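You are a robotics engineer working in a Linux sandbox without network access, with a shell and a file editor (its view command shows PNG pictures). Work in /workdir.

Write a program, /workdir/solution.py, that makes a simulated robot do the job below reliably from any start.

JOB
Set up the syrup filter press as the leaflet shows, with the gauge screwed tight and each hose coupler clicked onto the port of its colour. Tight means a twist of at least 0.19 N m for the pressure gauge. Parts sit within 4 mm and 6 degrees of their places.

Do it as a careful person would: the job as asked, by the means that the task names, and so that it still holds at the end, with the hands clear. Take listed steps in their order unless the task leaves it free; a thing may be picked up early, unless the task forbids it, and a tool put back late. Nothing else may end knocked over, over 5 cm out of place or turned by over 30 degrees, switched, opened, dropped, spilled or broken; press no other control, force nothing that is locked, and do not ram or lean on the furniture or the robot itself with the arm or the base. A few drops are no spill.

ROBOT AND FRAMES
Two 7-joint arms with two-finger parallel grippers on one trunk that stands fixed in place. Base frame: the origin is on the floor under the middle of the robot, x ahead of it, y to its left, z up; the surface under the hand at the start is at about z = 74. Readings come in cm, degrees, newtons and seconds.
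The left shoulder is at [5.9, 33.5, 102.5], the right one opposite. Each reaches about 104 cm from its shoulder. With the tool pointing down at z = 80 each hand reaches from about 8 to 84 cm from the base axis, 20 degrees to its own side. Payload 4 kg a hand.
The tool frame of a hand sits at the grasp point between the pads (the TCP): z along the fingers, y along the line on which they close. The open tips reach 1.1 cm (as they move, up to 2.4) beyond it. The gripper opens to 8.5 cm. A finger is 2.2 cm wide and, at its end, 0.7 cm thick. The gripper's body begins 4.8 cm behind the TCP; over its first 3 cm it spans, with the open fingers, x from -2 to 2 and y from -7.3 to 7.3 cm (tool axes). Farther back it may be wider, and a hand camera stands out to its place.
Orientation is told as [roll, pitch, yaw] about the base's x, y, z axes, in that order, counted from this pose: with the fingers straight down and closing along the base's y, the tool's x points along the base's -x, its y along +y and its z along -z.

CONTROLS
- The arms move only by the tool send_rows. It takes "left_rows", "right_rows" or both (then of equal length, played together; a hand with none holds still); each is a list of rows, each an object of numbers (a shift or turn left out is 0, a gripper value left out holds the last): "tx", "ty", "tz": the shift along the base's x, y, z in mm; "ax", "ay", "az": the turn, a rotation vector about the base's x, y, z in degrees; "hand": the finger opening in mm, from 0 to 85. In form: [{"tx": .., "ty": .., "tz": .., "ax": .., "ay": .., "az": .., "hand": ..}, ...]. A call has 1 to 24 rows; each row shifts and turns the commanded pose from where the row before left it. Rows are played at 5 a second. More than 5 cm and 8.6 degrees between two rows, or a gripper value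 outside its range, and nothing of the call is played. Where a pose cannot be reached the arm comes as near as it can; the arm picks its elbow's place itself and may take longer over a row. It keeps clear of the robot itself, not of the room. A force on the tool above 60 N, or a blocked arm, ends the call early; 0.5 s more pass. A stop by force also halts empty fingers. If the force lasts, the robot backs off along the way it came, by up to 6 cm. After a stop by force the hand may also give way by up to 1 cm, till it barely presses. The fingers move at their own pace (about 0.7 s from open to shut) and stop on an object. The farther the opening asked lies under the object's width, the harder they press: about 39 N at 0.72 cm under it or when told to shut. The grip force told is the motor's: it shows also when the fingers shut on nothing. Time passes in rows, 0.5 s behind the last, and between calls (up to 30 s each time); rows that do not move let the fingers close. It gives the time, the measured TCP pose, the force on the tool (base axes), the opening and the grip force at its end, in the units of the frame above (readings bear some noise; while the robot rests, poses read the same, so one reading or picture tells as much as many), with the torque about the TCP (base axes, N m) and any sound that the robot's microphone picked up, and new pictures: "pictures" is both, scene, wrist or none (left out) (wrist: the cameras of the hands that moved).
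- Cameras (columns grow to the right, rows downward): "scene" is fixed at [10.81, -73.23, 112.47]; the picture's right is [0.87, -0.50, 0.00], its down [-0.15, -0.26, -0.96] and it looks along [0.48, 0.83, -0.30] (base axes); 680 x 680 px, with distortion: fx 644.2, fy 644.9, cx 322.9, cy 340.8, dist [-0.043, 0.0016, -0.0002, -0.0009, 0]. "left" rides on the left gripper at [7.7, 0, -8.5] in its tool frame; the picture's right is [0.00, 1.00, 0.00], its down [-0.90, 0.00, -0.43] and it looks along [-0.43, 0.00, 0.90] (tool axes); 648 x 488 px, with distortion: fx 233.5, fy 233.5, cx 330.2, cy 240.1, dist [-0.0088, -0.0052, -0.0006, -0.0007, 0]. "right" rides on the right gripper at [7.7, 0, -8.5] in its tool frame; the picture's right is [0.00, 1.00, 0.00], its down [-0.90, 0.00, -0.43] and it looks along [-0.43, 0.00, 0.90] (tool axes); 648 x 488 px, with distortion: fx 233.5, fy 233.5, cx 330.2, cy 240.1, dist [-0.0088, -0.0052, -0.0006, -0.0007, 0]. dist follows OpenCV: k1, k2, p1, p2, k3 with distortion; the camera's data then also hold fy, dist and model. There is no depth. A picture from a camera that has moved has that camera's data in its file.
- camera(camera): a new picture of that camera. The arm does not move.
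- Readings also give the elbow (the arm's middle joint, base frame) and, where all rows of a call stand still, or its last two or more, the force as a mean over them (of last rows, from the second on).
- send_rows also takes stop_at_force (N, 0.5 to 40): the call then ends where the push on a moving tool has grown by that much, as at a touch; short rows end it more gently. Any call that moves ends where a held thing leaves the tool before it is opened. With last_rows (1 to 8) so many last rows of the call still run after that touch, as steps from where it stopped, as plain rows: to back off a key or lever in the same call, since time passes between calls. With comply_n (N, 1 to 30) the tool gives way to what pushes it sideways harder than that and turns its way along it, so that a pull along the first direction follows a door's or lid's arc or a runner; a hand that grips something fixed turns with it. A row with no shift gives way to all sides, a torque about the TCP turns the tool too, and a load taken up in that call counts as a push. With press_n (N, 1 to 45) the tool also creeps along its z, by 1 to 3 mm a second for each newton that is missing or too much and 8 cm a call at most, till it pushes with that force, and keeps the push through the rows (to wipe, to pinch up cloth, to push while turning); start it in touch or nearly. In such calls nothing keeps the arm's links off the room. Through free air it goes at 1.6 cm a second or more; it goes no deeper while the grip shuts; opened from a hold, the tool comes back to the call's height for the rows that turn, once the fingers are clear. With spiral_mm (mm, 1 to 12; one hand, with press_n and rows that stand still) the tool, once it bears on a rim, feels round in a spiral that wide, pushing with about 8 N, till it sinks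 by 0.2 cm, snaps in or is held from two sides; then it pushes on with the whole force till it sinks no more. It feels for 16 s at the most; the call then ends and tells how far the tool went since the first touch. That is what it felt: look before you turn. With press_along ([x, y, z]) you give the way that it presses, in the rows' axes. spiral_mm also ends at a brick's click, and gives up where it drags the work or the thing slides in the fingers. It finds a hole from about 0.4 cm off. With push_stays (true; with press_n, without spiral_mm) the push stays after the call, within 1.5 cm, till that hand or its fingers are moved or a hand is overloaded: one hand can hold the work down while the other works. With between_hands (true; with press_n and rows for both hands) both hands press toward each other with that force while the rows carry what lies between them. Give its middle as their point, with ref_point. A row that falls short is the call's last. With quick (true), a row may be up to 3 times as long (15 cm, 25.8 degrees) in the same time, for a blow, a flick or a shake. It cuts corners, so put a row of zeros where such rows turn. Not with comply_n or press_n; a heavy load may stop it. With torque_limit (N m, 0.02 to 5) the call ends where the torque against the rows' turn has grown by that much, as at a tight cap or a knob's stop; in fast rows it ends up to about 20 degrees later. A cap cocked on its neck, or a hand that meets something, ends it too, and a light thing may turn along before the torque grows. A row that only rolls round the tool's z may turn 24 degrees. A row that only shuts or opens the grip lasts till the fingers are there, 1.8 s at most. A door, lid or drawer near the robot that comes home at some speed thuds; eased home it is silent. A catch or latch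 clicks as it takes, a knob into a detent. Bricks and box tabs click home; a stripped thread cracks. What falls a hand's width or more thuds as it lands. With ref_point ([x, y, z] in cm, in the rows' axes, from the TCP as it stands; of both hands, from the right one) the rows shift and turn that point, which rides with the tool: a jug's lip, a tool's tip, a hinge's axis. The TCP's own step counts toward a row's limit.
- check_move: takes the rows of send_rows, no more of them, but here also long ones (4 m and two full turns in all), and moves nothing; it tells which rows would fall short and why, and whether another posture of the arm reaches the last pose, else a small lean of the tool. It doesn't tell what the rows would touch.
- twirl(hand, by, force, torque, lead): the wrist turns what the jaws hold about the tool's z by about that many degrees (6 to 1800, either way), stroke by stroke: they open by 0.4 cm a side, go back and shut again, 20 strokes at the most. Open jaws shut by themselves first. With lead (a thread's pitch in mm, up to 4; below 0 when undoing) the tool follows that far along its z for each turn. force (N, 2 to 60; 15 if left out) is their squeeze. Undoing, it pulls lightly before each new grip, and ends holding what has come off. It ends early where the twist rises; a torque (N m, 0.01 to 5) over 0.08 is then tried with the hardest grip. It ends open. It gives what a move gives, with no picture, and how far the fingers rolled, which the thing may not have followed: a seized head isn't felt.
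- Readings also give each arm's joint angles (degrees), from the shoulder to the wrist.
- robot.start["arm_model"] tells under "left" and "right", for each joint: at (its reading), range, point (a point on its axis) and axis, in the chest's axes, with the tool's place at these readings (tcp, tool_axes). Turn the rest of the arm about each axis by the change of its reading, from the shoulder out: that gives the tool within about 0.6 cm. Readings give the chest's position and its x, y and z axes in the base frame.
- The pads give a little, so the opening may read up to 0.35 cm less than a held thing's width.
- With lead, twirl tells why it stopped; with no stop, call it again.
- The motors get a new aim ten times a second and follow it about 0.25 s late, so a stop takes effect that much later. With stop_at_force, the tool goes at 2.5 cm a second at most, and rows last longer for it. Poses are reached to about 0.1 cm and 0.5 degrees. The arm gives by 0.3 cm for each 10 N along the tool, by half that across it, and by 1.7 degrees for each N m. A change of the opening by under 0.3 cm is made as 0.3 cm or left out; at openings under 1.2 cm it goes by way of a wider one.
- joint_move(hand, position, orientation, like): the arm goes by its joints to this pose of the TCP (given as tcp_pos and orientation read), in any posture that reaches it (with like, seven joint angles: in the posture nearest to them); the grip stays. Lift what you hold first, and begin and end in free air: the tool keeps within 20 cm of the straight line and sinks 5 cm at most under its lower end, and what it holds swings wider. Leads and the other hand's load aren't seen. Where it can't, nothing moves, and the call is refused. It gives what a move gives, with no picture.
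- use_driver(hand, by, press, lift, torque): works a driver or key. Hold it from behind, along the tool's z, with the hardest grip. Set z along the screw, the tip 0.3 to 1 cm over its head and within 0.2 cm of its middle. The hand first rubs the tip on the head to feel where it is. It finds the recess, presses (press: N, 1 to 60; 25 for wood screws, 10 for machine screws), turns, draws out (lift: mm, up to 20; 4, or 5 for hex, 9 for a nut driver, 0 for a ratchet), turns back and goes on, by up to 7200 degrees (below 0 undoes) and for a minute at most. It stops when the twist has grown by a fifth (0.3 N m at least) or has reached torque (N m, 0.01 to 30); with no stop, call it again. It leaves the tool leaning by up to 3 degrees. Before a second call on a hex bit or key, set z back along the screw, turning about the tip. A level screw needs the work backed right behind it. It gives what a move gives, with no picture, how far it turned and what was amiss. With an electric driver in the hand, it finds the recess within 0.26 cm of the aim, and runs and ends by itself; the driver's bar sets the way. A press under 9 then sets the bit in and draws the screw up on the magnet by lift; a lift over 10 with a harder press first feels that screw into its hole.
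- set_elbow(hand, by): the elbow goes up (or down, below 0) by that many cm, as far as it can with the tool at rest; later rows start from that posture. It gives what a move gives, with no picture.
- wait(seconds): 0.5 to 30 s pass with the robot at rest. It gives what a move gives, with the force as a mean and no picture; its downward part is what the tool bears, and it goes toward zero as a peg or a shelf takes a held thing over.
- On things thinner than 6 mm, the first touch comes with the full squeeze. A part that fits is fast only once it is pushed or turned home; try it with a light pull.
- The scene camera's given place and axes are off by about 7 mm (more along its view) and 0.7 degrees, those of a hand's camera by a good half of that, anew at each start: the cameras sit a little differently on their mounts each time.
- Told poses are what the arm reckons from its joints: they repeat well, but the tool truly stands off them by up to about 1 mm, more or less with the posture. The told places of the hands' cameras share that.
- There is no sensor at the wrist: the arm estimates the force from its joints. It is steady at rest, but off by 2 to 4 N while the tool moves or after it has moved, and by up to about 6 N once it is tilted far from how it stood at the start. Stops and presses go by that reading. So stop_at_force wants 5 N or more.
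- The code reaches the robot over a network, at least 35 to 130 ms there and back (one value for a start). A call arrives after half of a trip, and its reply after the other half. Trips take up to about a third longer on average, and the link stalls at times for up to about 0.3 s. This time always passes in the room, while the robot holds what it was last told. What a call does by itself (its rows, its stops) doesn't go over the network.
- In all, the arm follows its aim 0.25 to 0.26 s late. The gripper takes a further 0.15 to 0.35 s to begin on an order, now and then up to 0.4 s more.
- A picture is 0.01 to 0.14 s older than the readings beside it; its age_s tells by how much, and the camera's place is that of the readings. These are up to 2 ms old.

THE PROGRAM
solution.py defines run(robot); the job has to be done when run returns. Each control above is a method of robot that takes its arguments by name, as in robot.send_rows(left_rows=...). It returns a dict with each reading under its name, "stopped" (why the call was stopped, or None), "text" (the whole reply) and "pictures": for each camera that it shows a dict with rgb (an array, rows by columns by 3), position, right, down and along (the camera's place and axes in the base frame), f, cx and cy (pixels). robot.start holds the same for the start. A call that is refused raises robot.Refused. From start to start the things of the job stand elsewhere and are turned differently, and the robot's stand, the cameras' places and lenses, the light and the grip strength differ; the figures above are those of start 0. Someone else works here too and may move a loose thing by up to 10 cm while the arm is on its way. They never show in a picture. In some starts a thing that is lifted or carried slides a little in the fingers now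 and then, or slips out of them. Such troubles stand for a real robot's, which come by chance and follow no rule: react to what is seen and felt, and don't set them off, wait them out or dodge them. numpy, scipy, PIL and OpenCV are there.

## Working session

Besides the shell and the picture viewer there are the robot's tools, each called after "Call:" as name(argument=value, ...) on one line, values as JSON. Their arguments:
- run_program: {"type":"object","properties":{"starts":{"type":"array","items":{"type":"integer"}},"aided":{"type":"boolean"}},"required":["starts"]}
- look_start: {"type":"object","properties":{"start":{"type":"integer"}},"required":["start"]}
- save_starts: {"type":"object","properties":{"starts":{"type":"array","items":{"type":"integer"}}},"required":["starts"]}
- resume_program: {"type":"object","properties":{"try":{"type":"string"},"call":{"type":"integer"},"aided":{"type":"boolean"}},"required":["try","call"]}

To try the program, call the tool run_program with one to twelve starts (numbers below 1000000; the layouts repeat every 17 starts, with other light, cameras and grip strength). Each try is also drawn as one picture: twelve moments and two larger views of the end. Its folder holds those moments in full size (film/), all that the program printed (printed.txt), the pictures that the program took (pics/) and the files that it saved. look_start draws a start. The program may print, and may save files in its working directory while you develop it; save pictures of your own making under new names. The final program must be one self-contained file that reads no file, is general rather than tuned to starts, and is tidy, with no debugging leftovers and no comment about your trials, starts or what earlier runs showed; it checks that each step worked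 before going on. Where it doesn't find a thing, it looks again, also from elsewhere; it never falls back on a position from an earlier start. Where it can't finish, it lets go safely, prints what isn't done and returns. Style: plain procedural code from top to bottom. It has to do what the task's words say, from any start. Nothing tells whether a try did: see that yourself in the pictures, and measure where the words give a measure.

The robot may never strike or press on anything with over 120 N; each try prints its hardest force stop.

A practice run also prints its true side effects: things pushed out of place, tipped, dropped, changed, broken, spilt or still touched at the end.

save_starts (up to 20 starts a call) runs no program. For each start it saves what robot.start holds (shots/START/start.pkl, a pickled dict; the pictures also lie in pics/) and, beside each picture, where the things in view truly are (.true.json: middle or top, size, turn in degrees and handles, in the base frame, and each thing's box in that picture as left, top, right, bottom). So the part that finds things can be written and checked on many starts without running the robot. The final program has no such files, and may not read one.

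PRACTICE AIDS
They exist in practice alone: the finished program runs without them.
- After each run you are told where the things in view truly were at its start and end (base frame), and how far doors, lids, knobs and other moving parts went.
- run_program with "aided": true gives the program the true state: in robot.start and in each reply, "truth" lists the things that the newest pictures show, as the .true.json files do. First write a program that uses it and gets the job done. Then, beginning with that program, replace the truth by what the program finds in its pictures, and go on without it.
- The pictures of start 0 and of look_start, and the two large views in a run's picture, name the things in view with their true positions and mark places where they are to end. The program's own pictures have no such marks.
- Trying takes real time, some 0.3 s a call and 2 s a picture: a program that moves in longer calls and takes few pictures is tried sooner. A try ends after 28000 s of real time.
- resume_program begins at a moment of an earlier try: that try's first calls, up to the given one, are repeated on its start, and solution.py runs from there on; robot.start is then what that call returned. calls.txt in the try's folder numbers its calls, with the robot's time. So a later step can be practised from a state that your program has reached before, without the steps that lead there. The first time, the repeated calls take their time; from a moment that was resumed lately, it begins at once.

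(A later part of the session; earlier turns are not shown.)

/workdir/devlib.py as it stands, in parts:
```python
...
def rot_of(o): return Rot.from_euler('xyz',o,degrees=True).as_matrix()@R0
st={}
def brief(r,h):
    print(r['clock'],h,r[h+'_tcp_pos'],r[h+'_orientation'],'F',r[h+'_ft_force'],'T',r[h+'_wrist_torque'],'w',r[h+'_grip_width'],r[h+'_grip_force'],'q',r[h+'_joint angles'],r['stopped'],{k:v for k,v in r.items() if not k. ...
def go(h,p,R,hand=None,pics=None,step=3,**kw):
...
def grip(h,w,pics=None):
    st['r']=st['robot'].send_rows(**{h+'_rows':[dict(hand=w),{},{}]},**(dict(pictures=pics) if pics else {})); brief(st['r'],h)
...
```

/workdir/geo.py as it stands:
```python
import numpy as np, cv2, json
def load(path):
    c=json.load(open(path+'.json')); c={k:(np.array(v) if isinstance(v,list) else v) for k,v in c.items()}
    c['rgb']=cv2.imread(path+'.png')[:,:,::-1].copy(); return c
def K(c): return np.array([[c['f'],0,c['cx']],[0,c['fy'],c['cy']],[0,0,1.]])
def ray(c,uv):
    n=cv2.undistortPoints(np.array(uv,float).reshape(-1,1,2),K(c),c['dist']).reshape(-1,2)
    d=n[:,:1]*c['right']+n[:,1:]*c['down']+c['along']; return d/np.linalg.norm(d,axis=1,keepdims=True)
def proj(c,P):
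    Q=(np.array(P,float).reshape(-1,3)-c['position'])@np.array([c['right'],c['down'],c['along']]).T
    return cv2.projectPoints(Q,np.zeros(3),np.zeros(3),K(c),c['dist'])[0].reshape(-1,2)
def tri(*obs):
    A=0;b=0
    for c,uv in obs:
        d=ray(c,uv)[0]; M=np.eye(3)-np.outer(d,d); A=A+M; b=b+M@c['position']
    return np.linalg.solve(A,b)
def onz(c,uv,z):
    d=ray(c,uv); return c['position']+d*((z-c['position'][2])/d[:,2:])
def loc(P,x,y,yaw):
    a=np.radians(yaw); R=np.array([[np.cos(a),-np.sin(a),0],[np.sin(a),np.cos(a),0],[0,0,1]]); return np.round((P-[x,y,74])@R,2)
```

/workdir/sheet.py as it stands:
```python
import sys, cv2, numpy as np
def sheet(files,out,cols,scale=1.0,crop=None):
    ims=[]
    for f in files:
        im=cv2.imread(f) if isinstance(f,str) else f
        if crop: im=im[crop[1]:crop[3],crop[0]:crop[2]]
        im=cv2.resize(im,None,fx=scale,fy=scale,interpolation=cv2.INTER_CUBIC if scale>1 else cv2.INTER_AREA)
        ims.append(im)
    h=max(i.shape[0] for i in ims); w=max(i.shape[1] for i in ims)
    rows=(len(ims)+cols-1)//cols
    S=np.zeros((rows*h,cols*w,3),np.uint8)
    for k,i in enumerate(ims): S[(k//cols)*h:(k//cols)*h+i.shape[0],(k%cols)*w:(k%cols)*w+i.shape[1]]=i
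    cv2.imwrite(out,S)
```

```bash
cd /workdir; cat > meas.py <<'E'
# dev tool: edge-based fit of part dimensions
import numpy as np, cv2, json, glob, itertools
from geo import load
from scipy.spatial.transform import Rotation as Rot
from scipy.ndimage import map_coordinates
def pose(p):
    R=Rot.from_euler('z',p[3],degrees=True).as_matrix()@Rot.from_euler('yx',p[4:6],degrees=True).as_matrix(); return R,np.array(p[:3])
def cam(v,cal):
    A=np.array([v['right'],v['down'],v['along']]); U,_,V=np.linalg.svd(A); A=U@V
    return v['position']+cal[:3]@A, Rot.from_rotvec(cal[3:],degrees=True).as_matrix().T@A
def project(v,cal,P):
    c,A=cam(v,cal); Q=(P-c)@A.T; z=np.maximum(Q[:,2],1e-3); x=Q[:,0]/z;y=Q[:,1]/z; r=np.minimum(x*x+y*y,4); k1,k2,p1,p2,k3=v['dist']
    g=1+r*(k1+r*k2)
    return np.c_[v['f']*(x*g+2*p1*x*y+p2*(r+2*x*x))+v['cx'],v['fy']*(y*g+p1*(r+2*y*y)+2*p2*x*y)+v['cy']]
def inside(S,P):
    m=np.zeros(len(P),bool)
    for k,lo,hi in S:
        q=(P-lo)/(np.array(hi)-lo)*2-1
        m|=(abs(q[:,2])<1)&((abs(q[:,:2]).max(1)<1) if k=='b' else (np.hypot(q[:,0],q[:,1])<1))
    return m
def samples(S,eye,step=0.4):
    I=[];W=[];T=[]
    for i,(k,lo,hi) in enumerate(S):
        lo=np.array(lo,float);d=hi-lo
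        if k=='b':
            for a in range(3):
                b,c=(a+1)%3,(a+2)%3; n=max(1,int(d[a]/step))
                for sb,sc in itertools.product((0,1),(0,1)):
                    w=np.zeros((n,3));w[:,a]=(np.arange(n)+1)/(n+1);w[:,b]=sb;w[:,c]=sc
                    p=lo+w*d; nb=np.eye(3)[b]*(2*sb-1)*.03; nc=np.eye(3)[c]*(2*sc-1)*.03
                    ok=~((inside(S,p+nb-nc)|inside(S,p-nb+nc))&~inside(S,p+nb+nc))
                    I+=[i]*ok.sum();W+=list(w[ok]);T+=[np.eye(3)[a]]*ok.sum()
        else:
            n=max(12,int(d[0]*3.14/step*1.5));a=np.arange(n)*2*np.pi/n
            for z in(0,1):
                I+=[i]*n;W+=list(np.c_[.5+.5*np.cos(a),.5+.5*np.sin(a),np.full(n,z)]);T+=list(np.c_[-np.sin(a),np.cos(a),0*a])
            e=eye[:2]-(lo+d/2)[:2];D=np.linalg.norm(e)
            if D>d[0]/2 and d[2]>.3:
                n=max(2,int(d[2]/step*1.5))
                for s in(-1,1):
                    a=np.arctan2(e[1],e[0])+s*np.arccos(d[0]/2/D)
                    I+=[i]*n;W+=[[.5+.5*np.cos(a),.5+.5*np.sin(a),(j+1)/(n+1)] for j in range(n)];T+=[[0,0,1.]]*n
    return np.array(I),np.array(W),np.array(T)
def pts(S,I,W):
    lo=np.array([s[1] for s in S],float);hi=np.array([s[2] for s in S],float);return lo[I]+W*(hi-lo)[I]
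def hidden(S,eye,P,eps=.03):
    m=np.zeros(len(P),bool)
    for k,lo,hi in S:
        c=(np.array(lo)+hi)/2;h=(np.array(hi)-lo)/2-eps;o=(eye-c)/h;d=(P-eye)/h+1e-12
        t0=(-1-o)/d;t1=(1-o)/d;a=np.minimum(t0,t1);b=np.maximum(t0,t1)
        if k=='b': a=a.max(1);b=b.min(1)
        else:
            A=(d[:,:2]**2).sum(1);B=d[:,:2]@o[:2];q=B*B-A*(o[:2]@o[:2]-1);s=np.sqrt(np.maximum(q,0))
            a=np.maximum(a[:,2],(-B-s)/A);b=np.minimum(b[:,2],(-B+s)/A)
        m|=(a<b)&(a<1)&(b>0)
    return m
def search(v,uv,n,rng):
    if 'sm' not in v: v['sm']=cv2.GaussianBlur(v['rgb'].astype(np.float32),(0,0),.6)
    s=np.arange(-rng-1,rng+1.01,.5);t=np.c_[-n[:,1],n[:,0]];pr=0
    for k in(-1,0,1):
        q=(uv+k*t)[:,None]+s[None,:,None]*n[:,None]
        pr=pr+cv2.remap(v['sm'],q[...,0].astype(np.float32),q[...,1].astype(np.float32),cv2.INTER_CUBIC)/3
    g=np.linalg.norm(pr[:,2:]-pr[:,:-2],axis=2);s=s[1:-1]
    pk=(g[:,1:-1]>=g[:,2:])&(g[:,1:-1]>g[:,:-2]);sc=pk*np.sqrt(g[:,1:-1])*np.exp(-.5*(s[1:-1]/rng*1.5)**2)
    j=sc.argmax(1)+1;r=np.arange(len(j));a,b,c=g[r,j-1],g[r,j],g[r,j+1]
    return s[j]+.25*(a-c)/(a-2*b+c-1e-6),b*(sc.max(1)>0)
GR=[('b',(-2,4,-9),(2,8,-1.5)),('b',(-2,-8,-9),(2,-4,-1.5)),('b',(-1.5,3.8,-3),(1.5,6,1.5)),('b',(-1.5,-6,-3),(1.5,-3.8,1.5)),('b',(-2.5,-7,-10),(2.5,7,-4))]
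def fit(views,model,x,sig,ranges=(4,3,3,2,2,1.5,1.5,1.5),shift=0):
    x=dict(x);x0=dict(x);names=[k for k in x if sig.get(k,0)>0]
    cal=lambda x,v:np.array([x[v['cam']+str(i)] for i in range(6)])
    for rng in ranges:
        objs=model(x);M=[]
        for v in views:
            c,A=cam(v,cal(x,v));Rt=A.T@np.array([[0,1,0],[-.902,0,-.431],[-.431,0,.902]]);pt=c-Rt@[7.7,0,-8.5]
            for oi,(S,p) in enumerate(objs):
                R,t=pose(p);I,W,T=samples(S,(c-t)@R);P=pts(S,I,W)@R.T+t
                uv=project(v,cal(x,v),P);h,w=v['rgb'].shape[:2]
                ok=(uv[:,0]>8)&(uv[:,0]<w-8)&(uv[:,1]>8)&(uv[:,1]<h-8)&((P-c)@A[2]>3)
                for S2,p2 in objs:
                    R2,t2=pose(p2);ok&=~hidden(S2,(c-t2)@R2,(P-t2)@R2)
                if v['cam']!='s': ok&=~hidden(GR,(c-pt)@Rt,(P-pt)@Rt)
                if not ok.any():continue
                I,W,T,P,uv=I[ok],W[ok],T[ok],P[ok],uv[ok]
                d=project(v,cal(x,v),P+.01*T@R.T)-uv;d/=np.linalg.norm(d,axis=1,keepdims=True)+1e-9;n=np.c_[-d[:,1],d[:,0]]
                s,g=search(v,uv,n,rng);M.append((v,oi,I,W,uv+s[:,None]*n,n,np.clip((g-5)/25,0,1),uv))
        def res(x):
            objs=model(x);o=[]
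            for v,oi,I,W,tg,n,g,_ in M:
                R,t=pose(objs[oi][1]);o.append(((project(v,cal(x,v),pts(objs[oi][0],I,W)@R.T+t)+shift-tg)*n).sum(1))
            return np.concatenate(o)
        r=res(x);g=np.concatenate([m[6] for m in M]);J=np.array([(res({**x,k:x[k]+1e-3})-r)/1e-3 for k in names]).T
        pr=np.array([1/sig[k]**2 for k in names]);dx=np.zeros(len(names));off=np.array([x[k]-x0[k] for k in names])
        for _ in range(6):
            w=g/(1+((r+J@dx)/(rng/4))**2)/4;H=J.T@(J*w[:,None])+np.diag(pr);dx=-np.linalg.solve(H,J.T@(w*r)+pr*off)
        for k,d in zip(names,dx):x[k]+=d
    sd=np.sqrt(np.diag(np.linalg.inv(H)))
    print('median |r|',np.median(abs(r[g>.5])),len(r))
    print('  '.join(f'{k}={x[k]:.2f}({s:.2f})' for k,s in zip(names,sd)))
    return x,M
def draw(v,M,k=2,crop=None):
    im=cv2.resize(v['rgb'][:,:,::-1],None,fx=k,fy=k,interpolation=cv2.INTER_CUBIC)
    for m in M:
        if m[0] is v:
            for p in m[7]: cv2.circle(im,tuple(np.round((p+.5)*k-.5).astype(int)),1,(255,0,255),-1)
    return im if crop is None else im[crop[1]*k:crop[3]*k,crop[0]*k:crop[2]*k]
E
cat > m1.py <<'E'
from meas import *
from sheet import sheet
V=[]
for f in sorted(glob.glob('runs/003_start0/pics/0[012]*_[lr]*.png')):
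    if '029' in f: continue
    v=load(f[:-4]);v['cam']='l' if 'left' in f else 'r';v['f_']=f[-14:];V.append(v)
def cyl(x,y,r,z0,z1):return('c',(x-r,y-r,z0),(x+r,y+r,z1))
def plate(x,t,top): return [('b',(-t/2,-x['bw'],0),(t/2,x['bw'],x['e0'])),('b',(-t/2,-7.2,x['e0']),(t/2,7.2,x['e1'])),('b',(-t/2,-1.5,x['e1']),(t/2,1.5,top))]
def holder(x,ts):
    n=len(ts);L=2.5*n+.4;c=(np.arange(n)-(n-1)/2)*5;e=[-L]+[a for ci,t in zip(c,ts) for a in(ci-t/2-x['sl'],ci+t/2+x['sl'])]+[L]
    return [('b',(-L,-6,0),(L,6,.8))]+[('b',(e[2*i],-6,.8),(e[2*i+1],6,5)) for i in range(n+1)]
def model(x):
    S=[('b',(-12.85,-8,0),(12.85,8,x['bz'])),('b',(x['h0'],-x['hw'],x['bz']),(x['h1'],x['hw'],x['hz'])),('b',(x['t0'],-x['hw'],x['bz']),(x['t1'],x['hw'],x['tz'])),cyl(x['pu'],0,x['pr'],x['hz'],x['pz']),cyl(x['pu'],0,x['pr2'],x['pz'],x['pz2'])]
    for s in(-1,1):
        S+=[('b',(x['h1'],min(s*x['r0'],s*x['r1']),x['rz0']),(x['t0'],max(s*x['r0'],s*x['r1']),x['rz1'])),cyl(x['du'],s*x['dv'],x['dr'],x['hz'],x['dz']),cyl(x['du'],s*x['dv'],x['nr'],x['dz'],x['nz'])]
    O=[(S,[x['sx'],x['sy'],x['z'],x['sa'],0,0])]
    for g,ts,tops in(('A',[1.6,2,2,2,2],[13,11.6,11.6,11.6,11.6]),('B',[1.2,1.2,1.2,2.4],[13,13,13,14.4])):
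        a=np.radians(x[g+'a']);O.append((holder(x,ts),[x[g+'x'],x[g+'y'],x['z'],x[g+'a'],0,0]))
        for i,(t,top) in enumerate(zip(ts,tops)):
            u=(i-(len(ts)-1)/2)*5+x.get(f'{g}u{i}',0)
            O.append((plate(x,t,top),[x[g+'x']+u*np.cos(a),x[g+'y']+u*np.sin(a),x['z']+.8,x[g+'a'],x.get(f'{g}l{i}',0),0]))
    O.append(([cyl(0,0,x['gr'],x['g0'],x['g1'])],[x['gx'],x['gy'],x['z'],0,0,0]))
    for k in 'CD': O.append(([cyl(0,0,x['cr'],-2.3,x['c1']),cyl(0,0,x['br'],x['c2'],x['c3'])],[x[k+'x'],x[k+'y'],x['z']+1.15,x[k+'a'],90,0]))
    return O
dims=dict(bz=1.,h0=-12.25,h1=-5.8,hw=7,hz=11,t0=10.1,t1=12.1,tz=10.8,pu=-10.4,pr=.7,pz=26.2,pr2=.5,pz2=26.9,r0=5.9,r1=6.8,rz0=9,rz1=10,du=-10.4,dv=5.4,dr=1.4,dz=11.2,nr=.45,nz=12.4,bw=5.5,e0=8.4,e1=9.6,sl=.2,gr=2.1,g0=1.2,g1=3.1,cr=1.15,c1=.2,c2=.6,c3=2.3,br=.5)
ps=dict(sx=54.9,sy=4,sa=-85,z=74,Ax=50.6,Ay=35.4,Aa=-62,Bx=57.6,By=-24,Ba=-82,gx=40,gy=14.1,Cx=39.5,Cy=.8,Ca=104,Dx=45.7,Dy=-26.5,Da=-92,Bl3=0,Bu3=0)
cs={c+str(i):0 for c in 'lr' for i in range(6)}
x={**dims,**ps,**cs}
if __name__=='__main__':
    x,M=fit(V,model,x,{**{k:.4 for k in cs},'Bl3':3,'Bu3':.3},(6,5,4,3))
    x,M=fit(V,model,x,{**{k:.4 for k in cs},**{k:.4 for k in dims},**{k:(.4 if k[1:]=='a' else .05) for k in ps},'Bl3':3,'Bu3':.3},(4,3,3,3,2,2,2,1.5,1.5))
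    json.dump(x,open('tmp/x.json','w'))
    sheet([draw(V[i],M,2,(100,0,550,350)) for i in (3,8,17,19)],'tmp/a.png',2)
E
time python m1.py
```

```text
median |r| 0.6529359915761338 35281
r0=-0.18(0.01)  r1=0.04(0.01)  Bl3=0.55(0.26)  Bu3=-0.15(0.05)  l0=-0.29(0.01)  l1=-0.21(0.01)  l2=0.13(0.01)  l3=-0.32(0.02)  l4=0.07(0.01)  l5=0.41(0.01)  r2=-0.67(0.01)  r3=-0.07(0.03)  r4=-0.39(0.02)  r5=-0.45(0.02)
median |r| 0.33799473356050846 36336
bz=1.41(0.02)  h0=-12.21(0.02)  h1=-5.83(0.02)  hw=6.89(0.01)  hz=11.18(0.02)  t0=10.30(0.02)  t1=12.11(0.02)  tz=10.80(0.02)  pu=-10.31(0.02)  pr=0.72(0.01)  pz=26.21(0.06)  pr2=0.42(0.03)  pz2=26.97(0.06)  r0=-0.20(0.01)  r1=-0.04(0.02)  rz0=9.10(0.14)  rz1=9.54(0.09)  du=-10.33(0.02)  dv=5.20(0.01)  dr=1.48(0.01)  dz=11.26(0.02)  nr=0.53(0.02)  nz=12.57(0.05)  bw=5.47(0.01)  e0=8.11(0.02)  e1=9.39(0.01)  sl=0.14(0.01)  gr=2.02(0.01)  g0=1.31(0.04)  g1=3.06(0.02)  cr=1.14(0.01)  c1=0.11(0.03)  c2=0.51(0.04)  c3=2.26(0.03)  br=0.56(0.02)  sx=54.92(0.01)  sy=3.95(0.01)  sa=-84.75(0.03)  z=73.97(0.02)  Ax=50.52(0.01)  Ay=35.37(0.01)  Aa=-61.89(0.04)  Bx=57.59(0.01)  By=-23.98(0.01)  Ba=-81.64(0.05)  gx=39.99(0.01)  gy=14.17(0.01)  Cx=39.52(0.01)  Cy=0.83(0.02)  Ca=103.99(0.31)  Dx=45.71(0.02)  Dy=-26.46(0.02)  Da=-91.95(0.34)  Bl3=-0.26(0.25)  Bu3=0.05(0.05)  l0=-0.27(0.01)  l1=-0.27(0.02)  l2=0.21(0.02)  l3=-0.34(0.02)  l4=0.04(0.01)  l5=0.39(0.01)  r2=-0.61(0.03)  r3=-0.10(0.03)  r4=-0.36(0.02)  r5=-0.41(0.02)/workdir/meas.py:18: RuntimeWarning: divide by zero encountered in divide
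  q=(P-lo)/(np.array(hi)-lo)*2-1
/workdir/meas.py:18: RuntimeWarning: invalid value encountered in divide
  q=(P-lo)/(np.array(hi)-lo)*2-1

real	1m43.011s
user	1m44.385s
sys	0m0.551s
```

View /workdir/tmp/a.png

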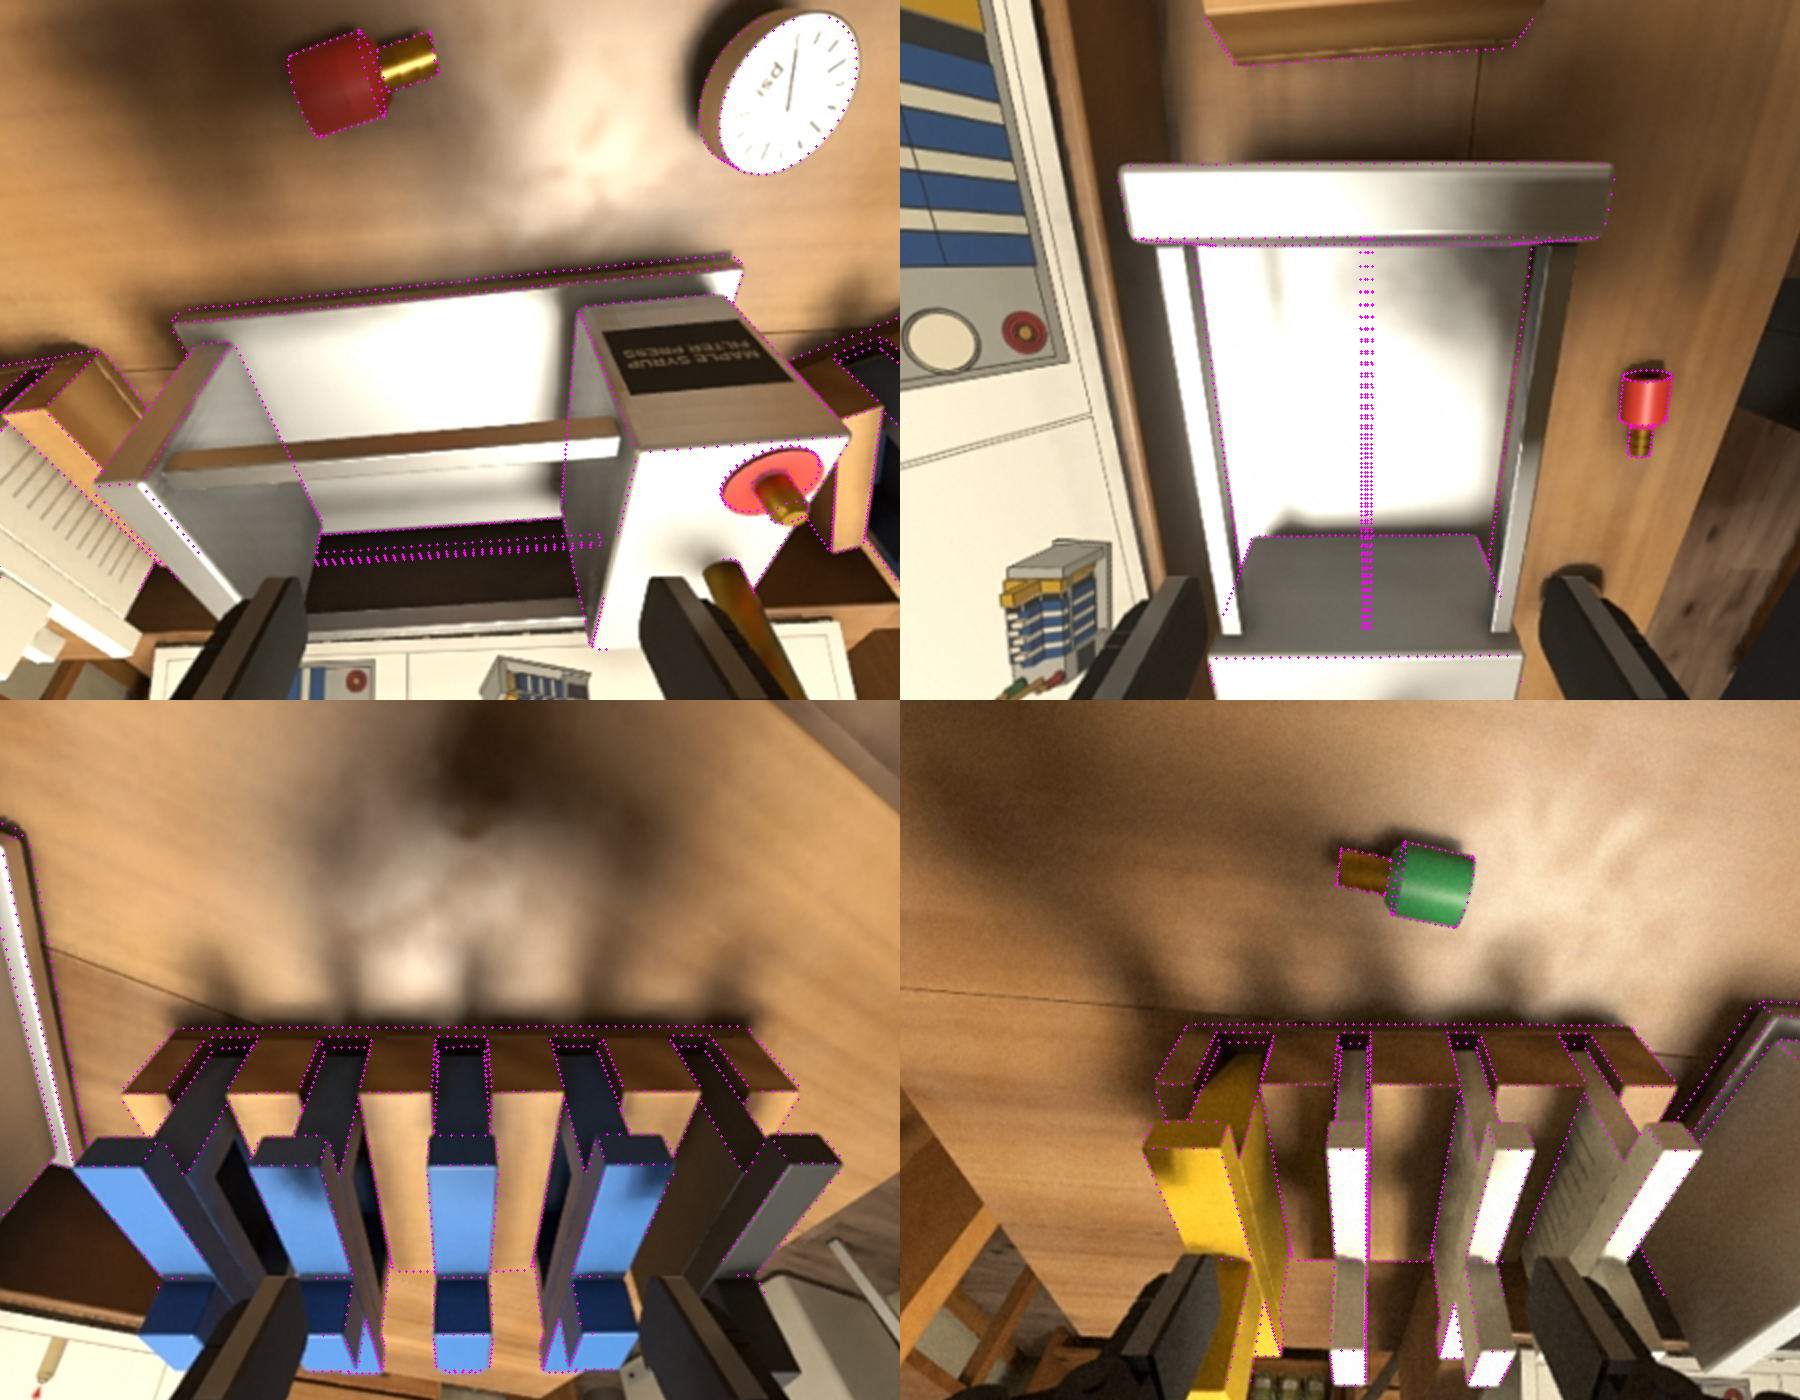

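```bash
cd /workdir; sed -i "s/x\['r0'\]/x['ri']/g; s/x\['r1'\]/x['ro']/g; s/r0=5.9,r1=6.8/ri=5.75,ro=6.7/" m1.py; python - <<'E'
from m1 import *
y=json.load(open('tmp/x.json')); x={**x,**y,'rz0':9.1,'rz1':10.1,'ri':5.75,'ro':6.7}
x,M=fit(V,model,x,{**{k:.4 for k in cs},**{k:.4 for k in dims},**{k:(.4 if k[1:]=='a' else .1) for k in ps},'Bl3':3,'Bu3':.3},(3,3,2,2,1.5,1.5))
json.dump(x,open('tmp/x.json','w'))
print([v['f_'] for v in V])
sheet([draw(V[8],M,3,(200,30,460,300)),draw(V[3],M,3,(260,170,520,330)),draw(V[10],M,6,(265,160,400,290)),draw(V[4],M,6,(280,150,415,240))],'tmp/a.png',2)
E
```

```text
median |r| 0.3248683720088049 35651
bz=1.41(0.02)  h0=-12.22(0.02)  h1=-5.83(0.02)  hw=6.89(0.01)  hz=11.18(0.02)  t0=10.30(0.02)  t1=12.10(0.02)  tz=10.80(0.02)  pu=-10.32(0.02)  pr=0.72(0.01)  pz=26.21(0.06)  pr2=0.42(0.03)  pz2=26.97(0.06)  ri=5.65(0.01)  ro=6.53(0.01)  rz0=8.83(0.02)  rz1=10.00(0.02)  du=-10.34(0.02)  dv=5.20(0.01)  dr=1.48(0.01)  dz=11.26(0.02)  nr=0.53(0.02)  nz=12.58(0.05)  bw=5.47(0.01)  e0=8.11(0.02)  e1=9.39(0.01)  sl=0.14(0.01)  gr=2.02(0.01)  g0=1.31(0.04)  g1=3.05(0.02)  cr=1.14(0.01)  c1=0.12(0.03)  c2=0.51(0.04)  c3=2.26(0.03)  br=0.56(0.02)  sx=54.93(0.01)  sy=3.94(0.01)  sa=-84.72(0.03)  z=73.95(0.02)  Ax=50.51(0.01)  Ay=35.37(0.01)  Aa=-61.88(0.04)  Bx=57.59(0.01)  By=-23.98(0.01)  Ba=-81.63(0.05)  gx=39.98(0.01)  gy=14.18(0.01)  Cx=39.53(0.01)  Cy=0.83(0.02)  Ca=103.98(0.31)  Dx=45.72(0.02)  Dy=-26.44(0.02)  Da=-91.90(0.34)  Bl3=-0.34(0.25)  Bu3=0.06(0.04)  l0=-0.27(0.01)  l1=-0.29(0.02)  l2=0.23(0.02)  l3=-0.34(0.02)  l4=0.05(0.01)  l5=0.38(0.01)  r0=-0.19(0.01)  r1=-0.06(0.02)  r2=-0.58(0.03)  r3=-0.11(0.03)  r4=-0.36(0.02)  r5=-0.41(0.02)
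['s/000_left.png', '/000_right.png', 's/002_left.png', 's/003_left.png', 's/005_left.png', 's/006_left.png', 's/007_left.png', 's/010_left.png', 's/011_left.png', 's/012_left.png', 's/013_left.png', 's/014_left.png', 's/015_left.png', 's/016_left.png', 's/017_left.png', 's/019_left.png', 's/020_left.png', 's/022_left.png', '/023_right.png', '/024_right.png', '/027_right.png', '/028_right.png']
```

View /workdir/tmp/a.png

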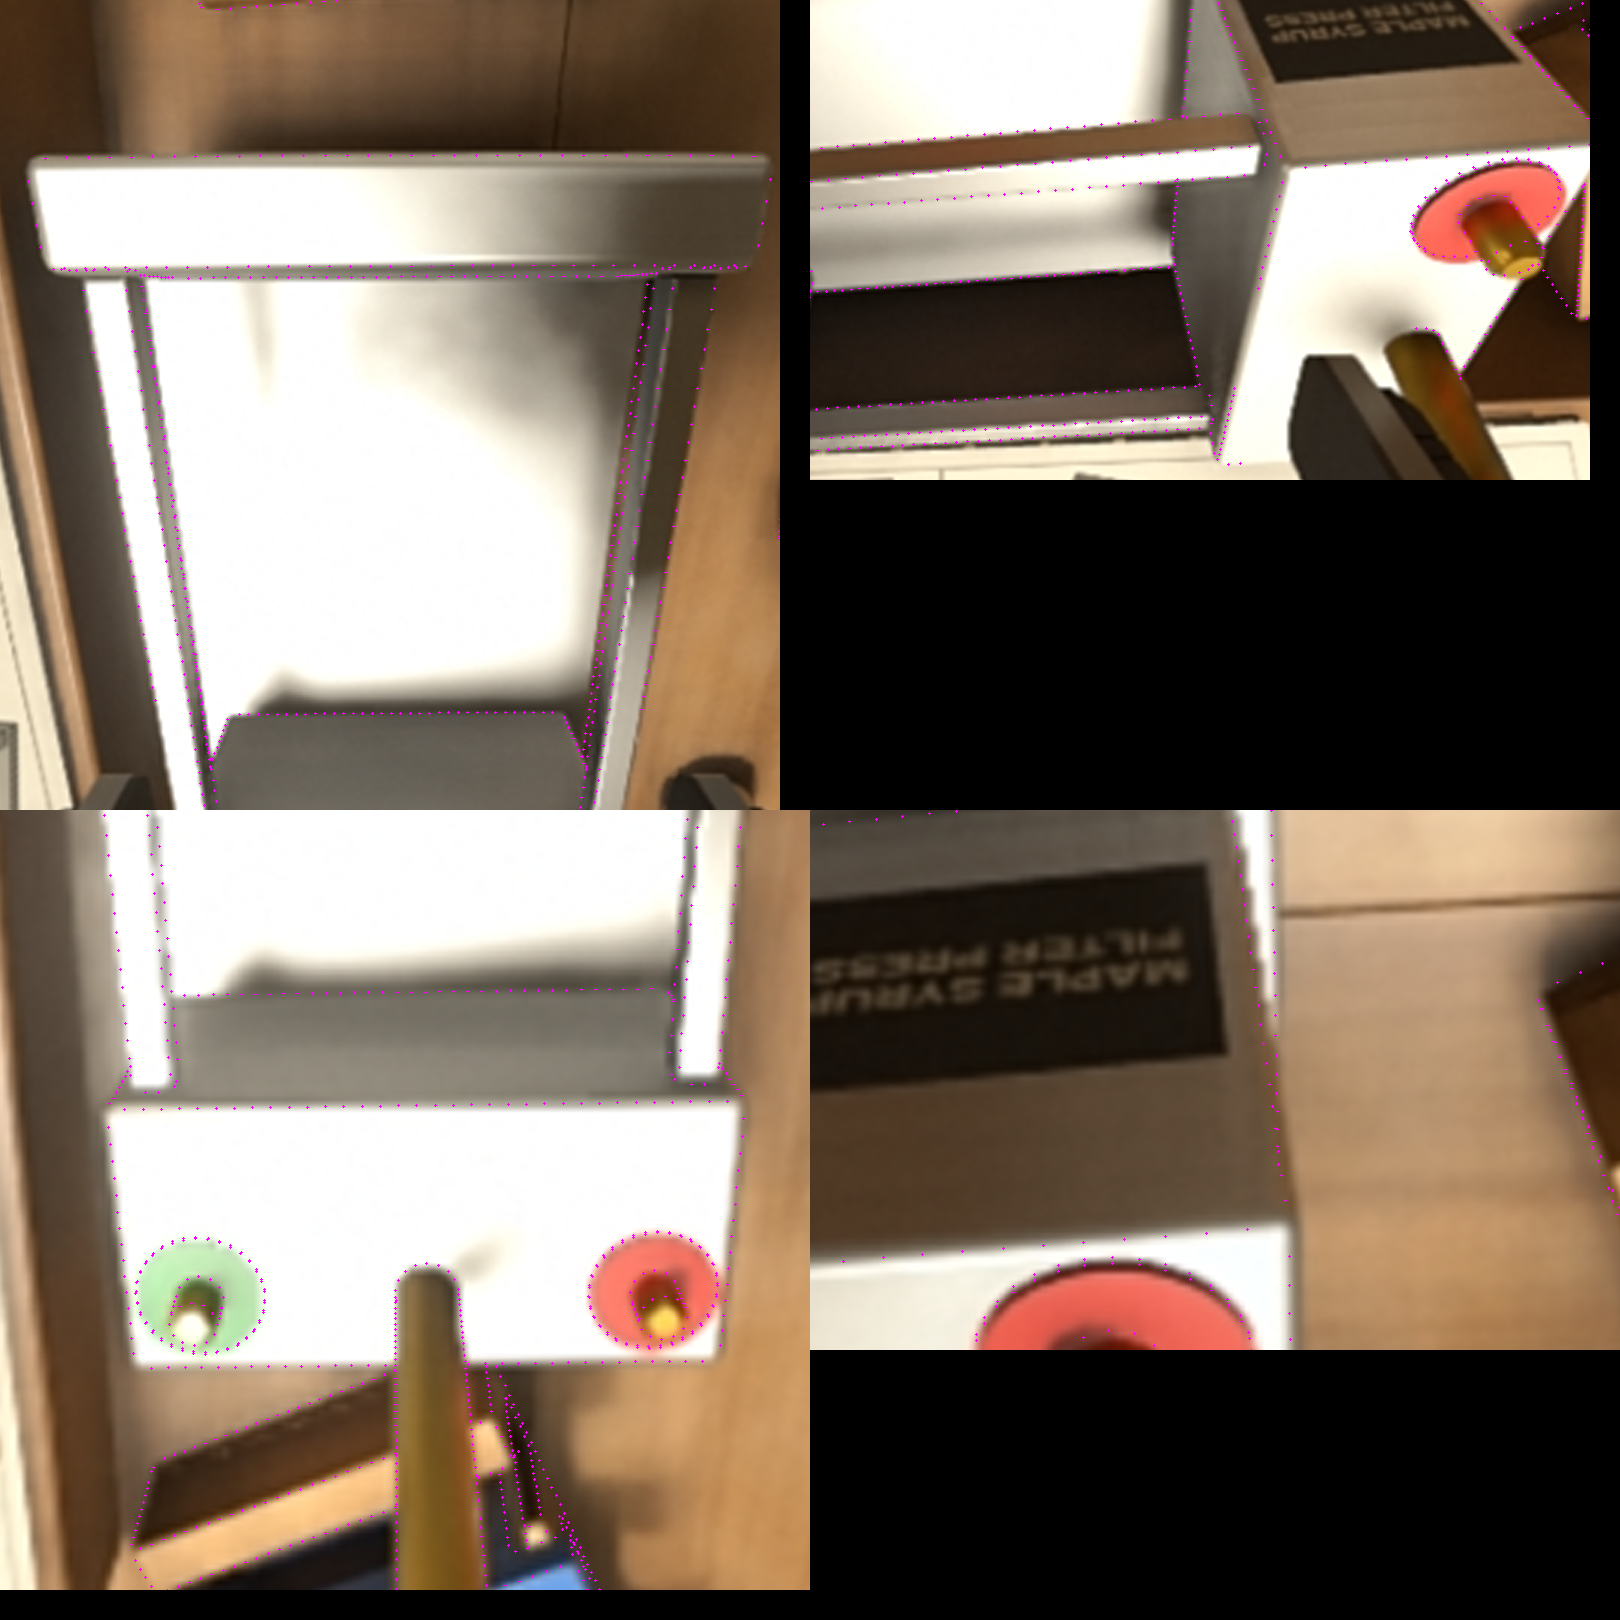

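```bash
cd /workdir; cat > m2.py <<'E'
from m1 import *
from devlib import rot_of
x={**x,**json.load(open('tmp/x.json'))}
P='runs/003_start0/pics/'
VS=[]
for n in ('000','028'):
    v=load(P+n+'_scene');v['cam']='s';VS.append(v)
x.update({'s'+str(i):0 for i in range(6)})
x,M=fit(VS[:1],model,x,{'s'+str(i):1 for i in range(6)},(14,12,10,8,6,5,4,3,2,2))
cal=np.array([x['s'+str(i)] for i in range(6)])
def tool(v,c):
    p,A=cam(v,np.zeros(6)); a=np.arctan2(.4306,.9026); Rt=A.T@np.array([[0,1,0],[-np.cos(a),0,-np.sin(a)],[-np.sin(a),0,np.cos(a)]]);return p-Rt@[7.7,0,-8.5],Rt
ims=[]
for n,h,ax in(('031','right',1),('032','right',0),('014','left',1)):
    w=load(P+n+'_'+h);t,R=tool(w,0);v=load(P+n+'_scene');print(t,Rot.from_matrix(R@np.diag([-1,1,-1])).as_euler('xyz',degrees=True))
    k=28;a,z=np.meshgrid(np.arange(-11*k,11*k)/k,np.arange(-34*k,4*k)/k)
    Q=np.zeros(a.shape+(3,));Q[...,ax]=a;Q[...,2]=z
    uv=project(v,cal,Q.reshape(-1,3)@R.T+t).reshape(a.shape+(2,)).astype(np.float32)
    im=cv2.remap(v['rgb'][:,:,::-1].copy(),uv[...,0],uv[...,1],cv2.INTER_CUBIC); im=((im/255.)**.5*255).astype(np.uint8)
    o=im.copy()
    for i in range(-10,11,2): cv2.line(o,((i+11)*k,0),((i+11)*k,2000),(0,255,0) if i else(0,0,255),1);cv2.putText(im,str(i),((i+11)*k,12),0,.5,(255,0,0),2)
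    for i in range(-34,4,2): cv2.line(o,(0,(i+34)*k),(2000,(i+34)*k),(0,255,0) if i else(0,0,255),1);cv2.putText(im,str(i),(0,(i+34)*k),0,.5,(255,0,0),2)
    ims.append(cv2.addWeighted(im,.7,o,.3,0))
sheet(ims,'tmp/a.png',3)
# wedge in hand
for n in('029','030','031','032'):
    v=load(P+n+'_right');v['cam']='r';t,R=tool(v,0);yaw=Rot.from_matrix(R@np.diag([-1,1,-1])).as_euler('xyz',degrees=True)[2]
    def mod(x):
        S=[(k,np.array(lo)-[0,0,13.7],np.array(hi)-[0,0,13.7]) for k,lo,hi in plate(x,2.4,14.4)[1:]]
        return [(S,[t[0]+x['dx'],t[1]+x['dy'],t[2]+x['dz_'],yaw+x['da'],x['dp'],x['dr_']])]
    GR[:]=[]
    fit([v],mod,{**x,'dx':0,'dy':0,'dz_':0,'da':0,'dp':0,'dr_':0},dict(dx=.3,dy=.3,dz_=.3,da=3,dp=5,dr_=3),(8,6,4,3,2,2))
E
python m2.py 2>&1 | grep -v median
```

```text
s0=-0.29(0.08)  s1=0.63(0.09)  s2=0.24(0.07)  s3=0.31(0.06)  s4=-0.02(0.05)  s5=-0.07(0.06)
[ 44.95557799 -19.99476233 100.14952738] [-4.46870048e-03  3.51704467e-03 -1.10003345e+02]
[ 45.04306913 -20.08492873 100.09003353] [  0.03436989   0.14879551 -29.8312704 ]
[ 54.09391717  14.99464714 103.86991963] [1.43013884e-01 7.95080401e-04 9.53277657e+01]
dx=0.00(0.03)  dy=0.18(0.05)  dz_=-0.22(0.06)  da=0.65(0.29)  dp=-0.44(0.45)  dr_=0.53(0.37)
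dx=0.13(0.03)  dy=0.21(0.05)  dz_=-0.21(0.06)  da=0.20(0.27)  dp=-0.06(0.44)  dr_=-0.60(0.33)
dx=0.14(0.03)  dy=0.23(0.06)  dz_=-0.23(0.07)  da=-0.19(0.29)  dp=-4.85(0.50)  dr_=0.56(0.36)
dx=-0.00(0.07)  dy=0.05(0.05)  dz_=-0.18(0.07)  da=0.07(0.37)  dp=-1.66(0.82)  dr_=0.80(0.41)
```

View /workdir/tmp/a.png

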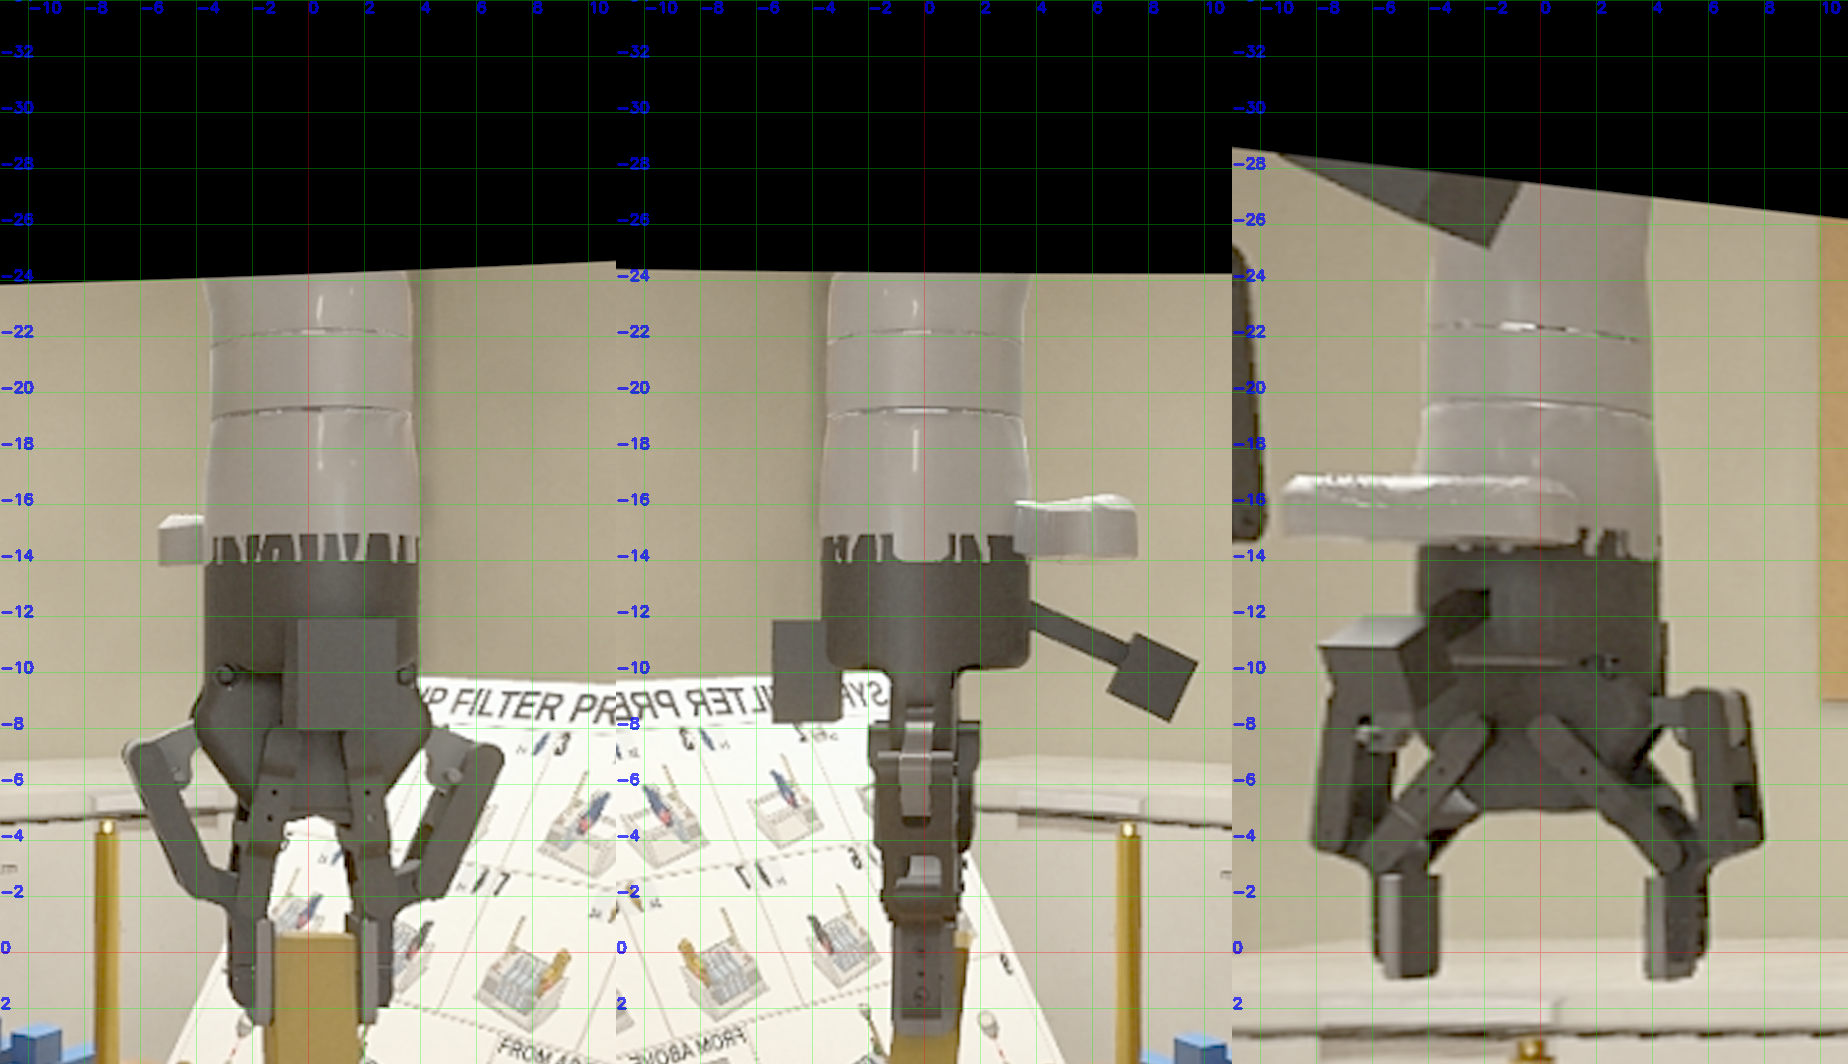

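```bash
cd /workdir; cat devlib.py > solution.py; cat >> solution.py <<'E'
def call(h,name,**k):
    st['r']=getattr(st['robot'],name)(**k); brief(st['r'],h); 
    print('   >>',[l for l in st['r']['text'].split('\n') if not l.startswith(('left_','right_','chest','clock'))])
    return st['r']
def truth(n):
    r=st['robot'].camera(camera='scene'); print([(t['centre'],t['yaw'],t['tilt'],t['foot_top_z'],{k:v for k,v in t.items() if k not in('name','centre','size','yaw','tilt','foot_top_z','box')}) for t in r['truth'] if n in t['name']] if isinstance(r['truth'],list) else r['truth'])
def run(robot):
    st['robot']=robot; st['r']=robot.start
    L='left'
    print(robot.check_move(left_rows=[dict(tx=100),dict(tx=400),dict(tx=-400,az=-90)]))
    go(L,[40,14.1,100],rot_of([0,0,70]),hand=60)
    go(L,[40,14.1,85],rot_of([0,0,100]),pics='wrist')
    go(L,[40,14.15,77.0],rot_of([0,0,100]),pics='wrist')
    for i in range(3): call(L,'send_rows',left_rows=[dict(tx=.3),{}])
    for i in range(2): call(L,'send_rows',left_rows=[dict(tx=-.45),{}])
    grip(L,0)
    go(L,[40,14.1,106],rot_of([0,0,100]),pics='both')
    go(L,[53.98,14.25,106],rot_of([0,0,100]))
    go(L,[53.98,14.25,104.5],rot_of([0,0,100]),pics='both')
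    call(L,'send_rows',left_rows=[dict(tz=-1)]*20,stop_at_force=6,pictures='both')
    call(L,'wait',seconds=1)
    truth('gauge')
    call(L,'send_rows',left_rows=[{}]*8,press_n=6)
    truth('gauge')
    for i in range(8):
        r=call(L,'twirl',hand=L,by=180,force=20,torque=.3,lead=1.5)
        truth('gauge')
        if r['stopped']: break
    go(L,[53.98,14.25,110],rot_of([0,0,100]),hand=70,pics='both')
E
```

```text
(no output)
```

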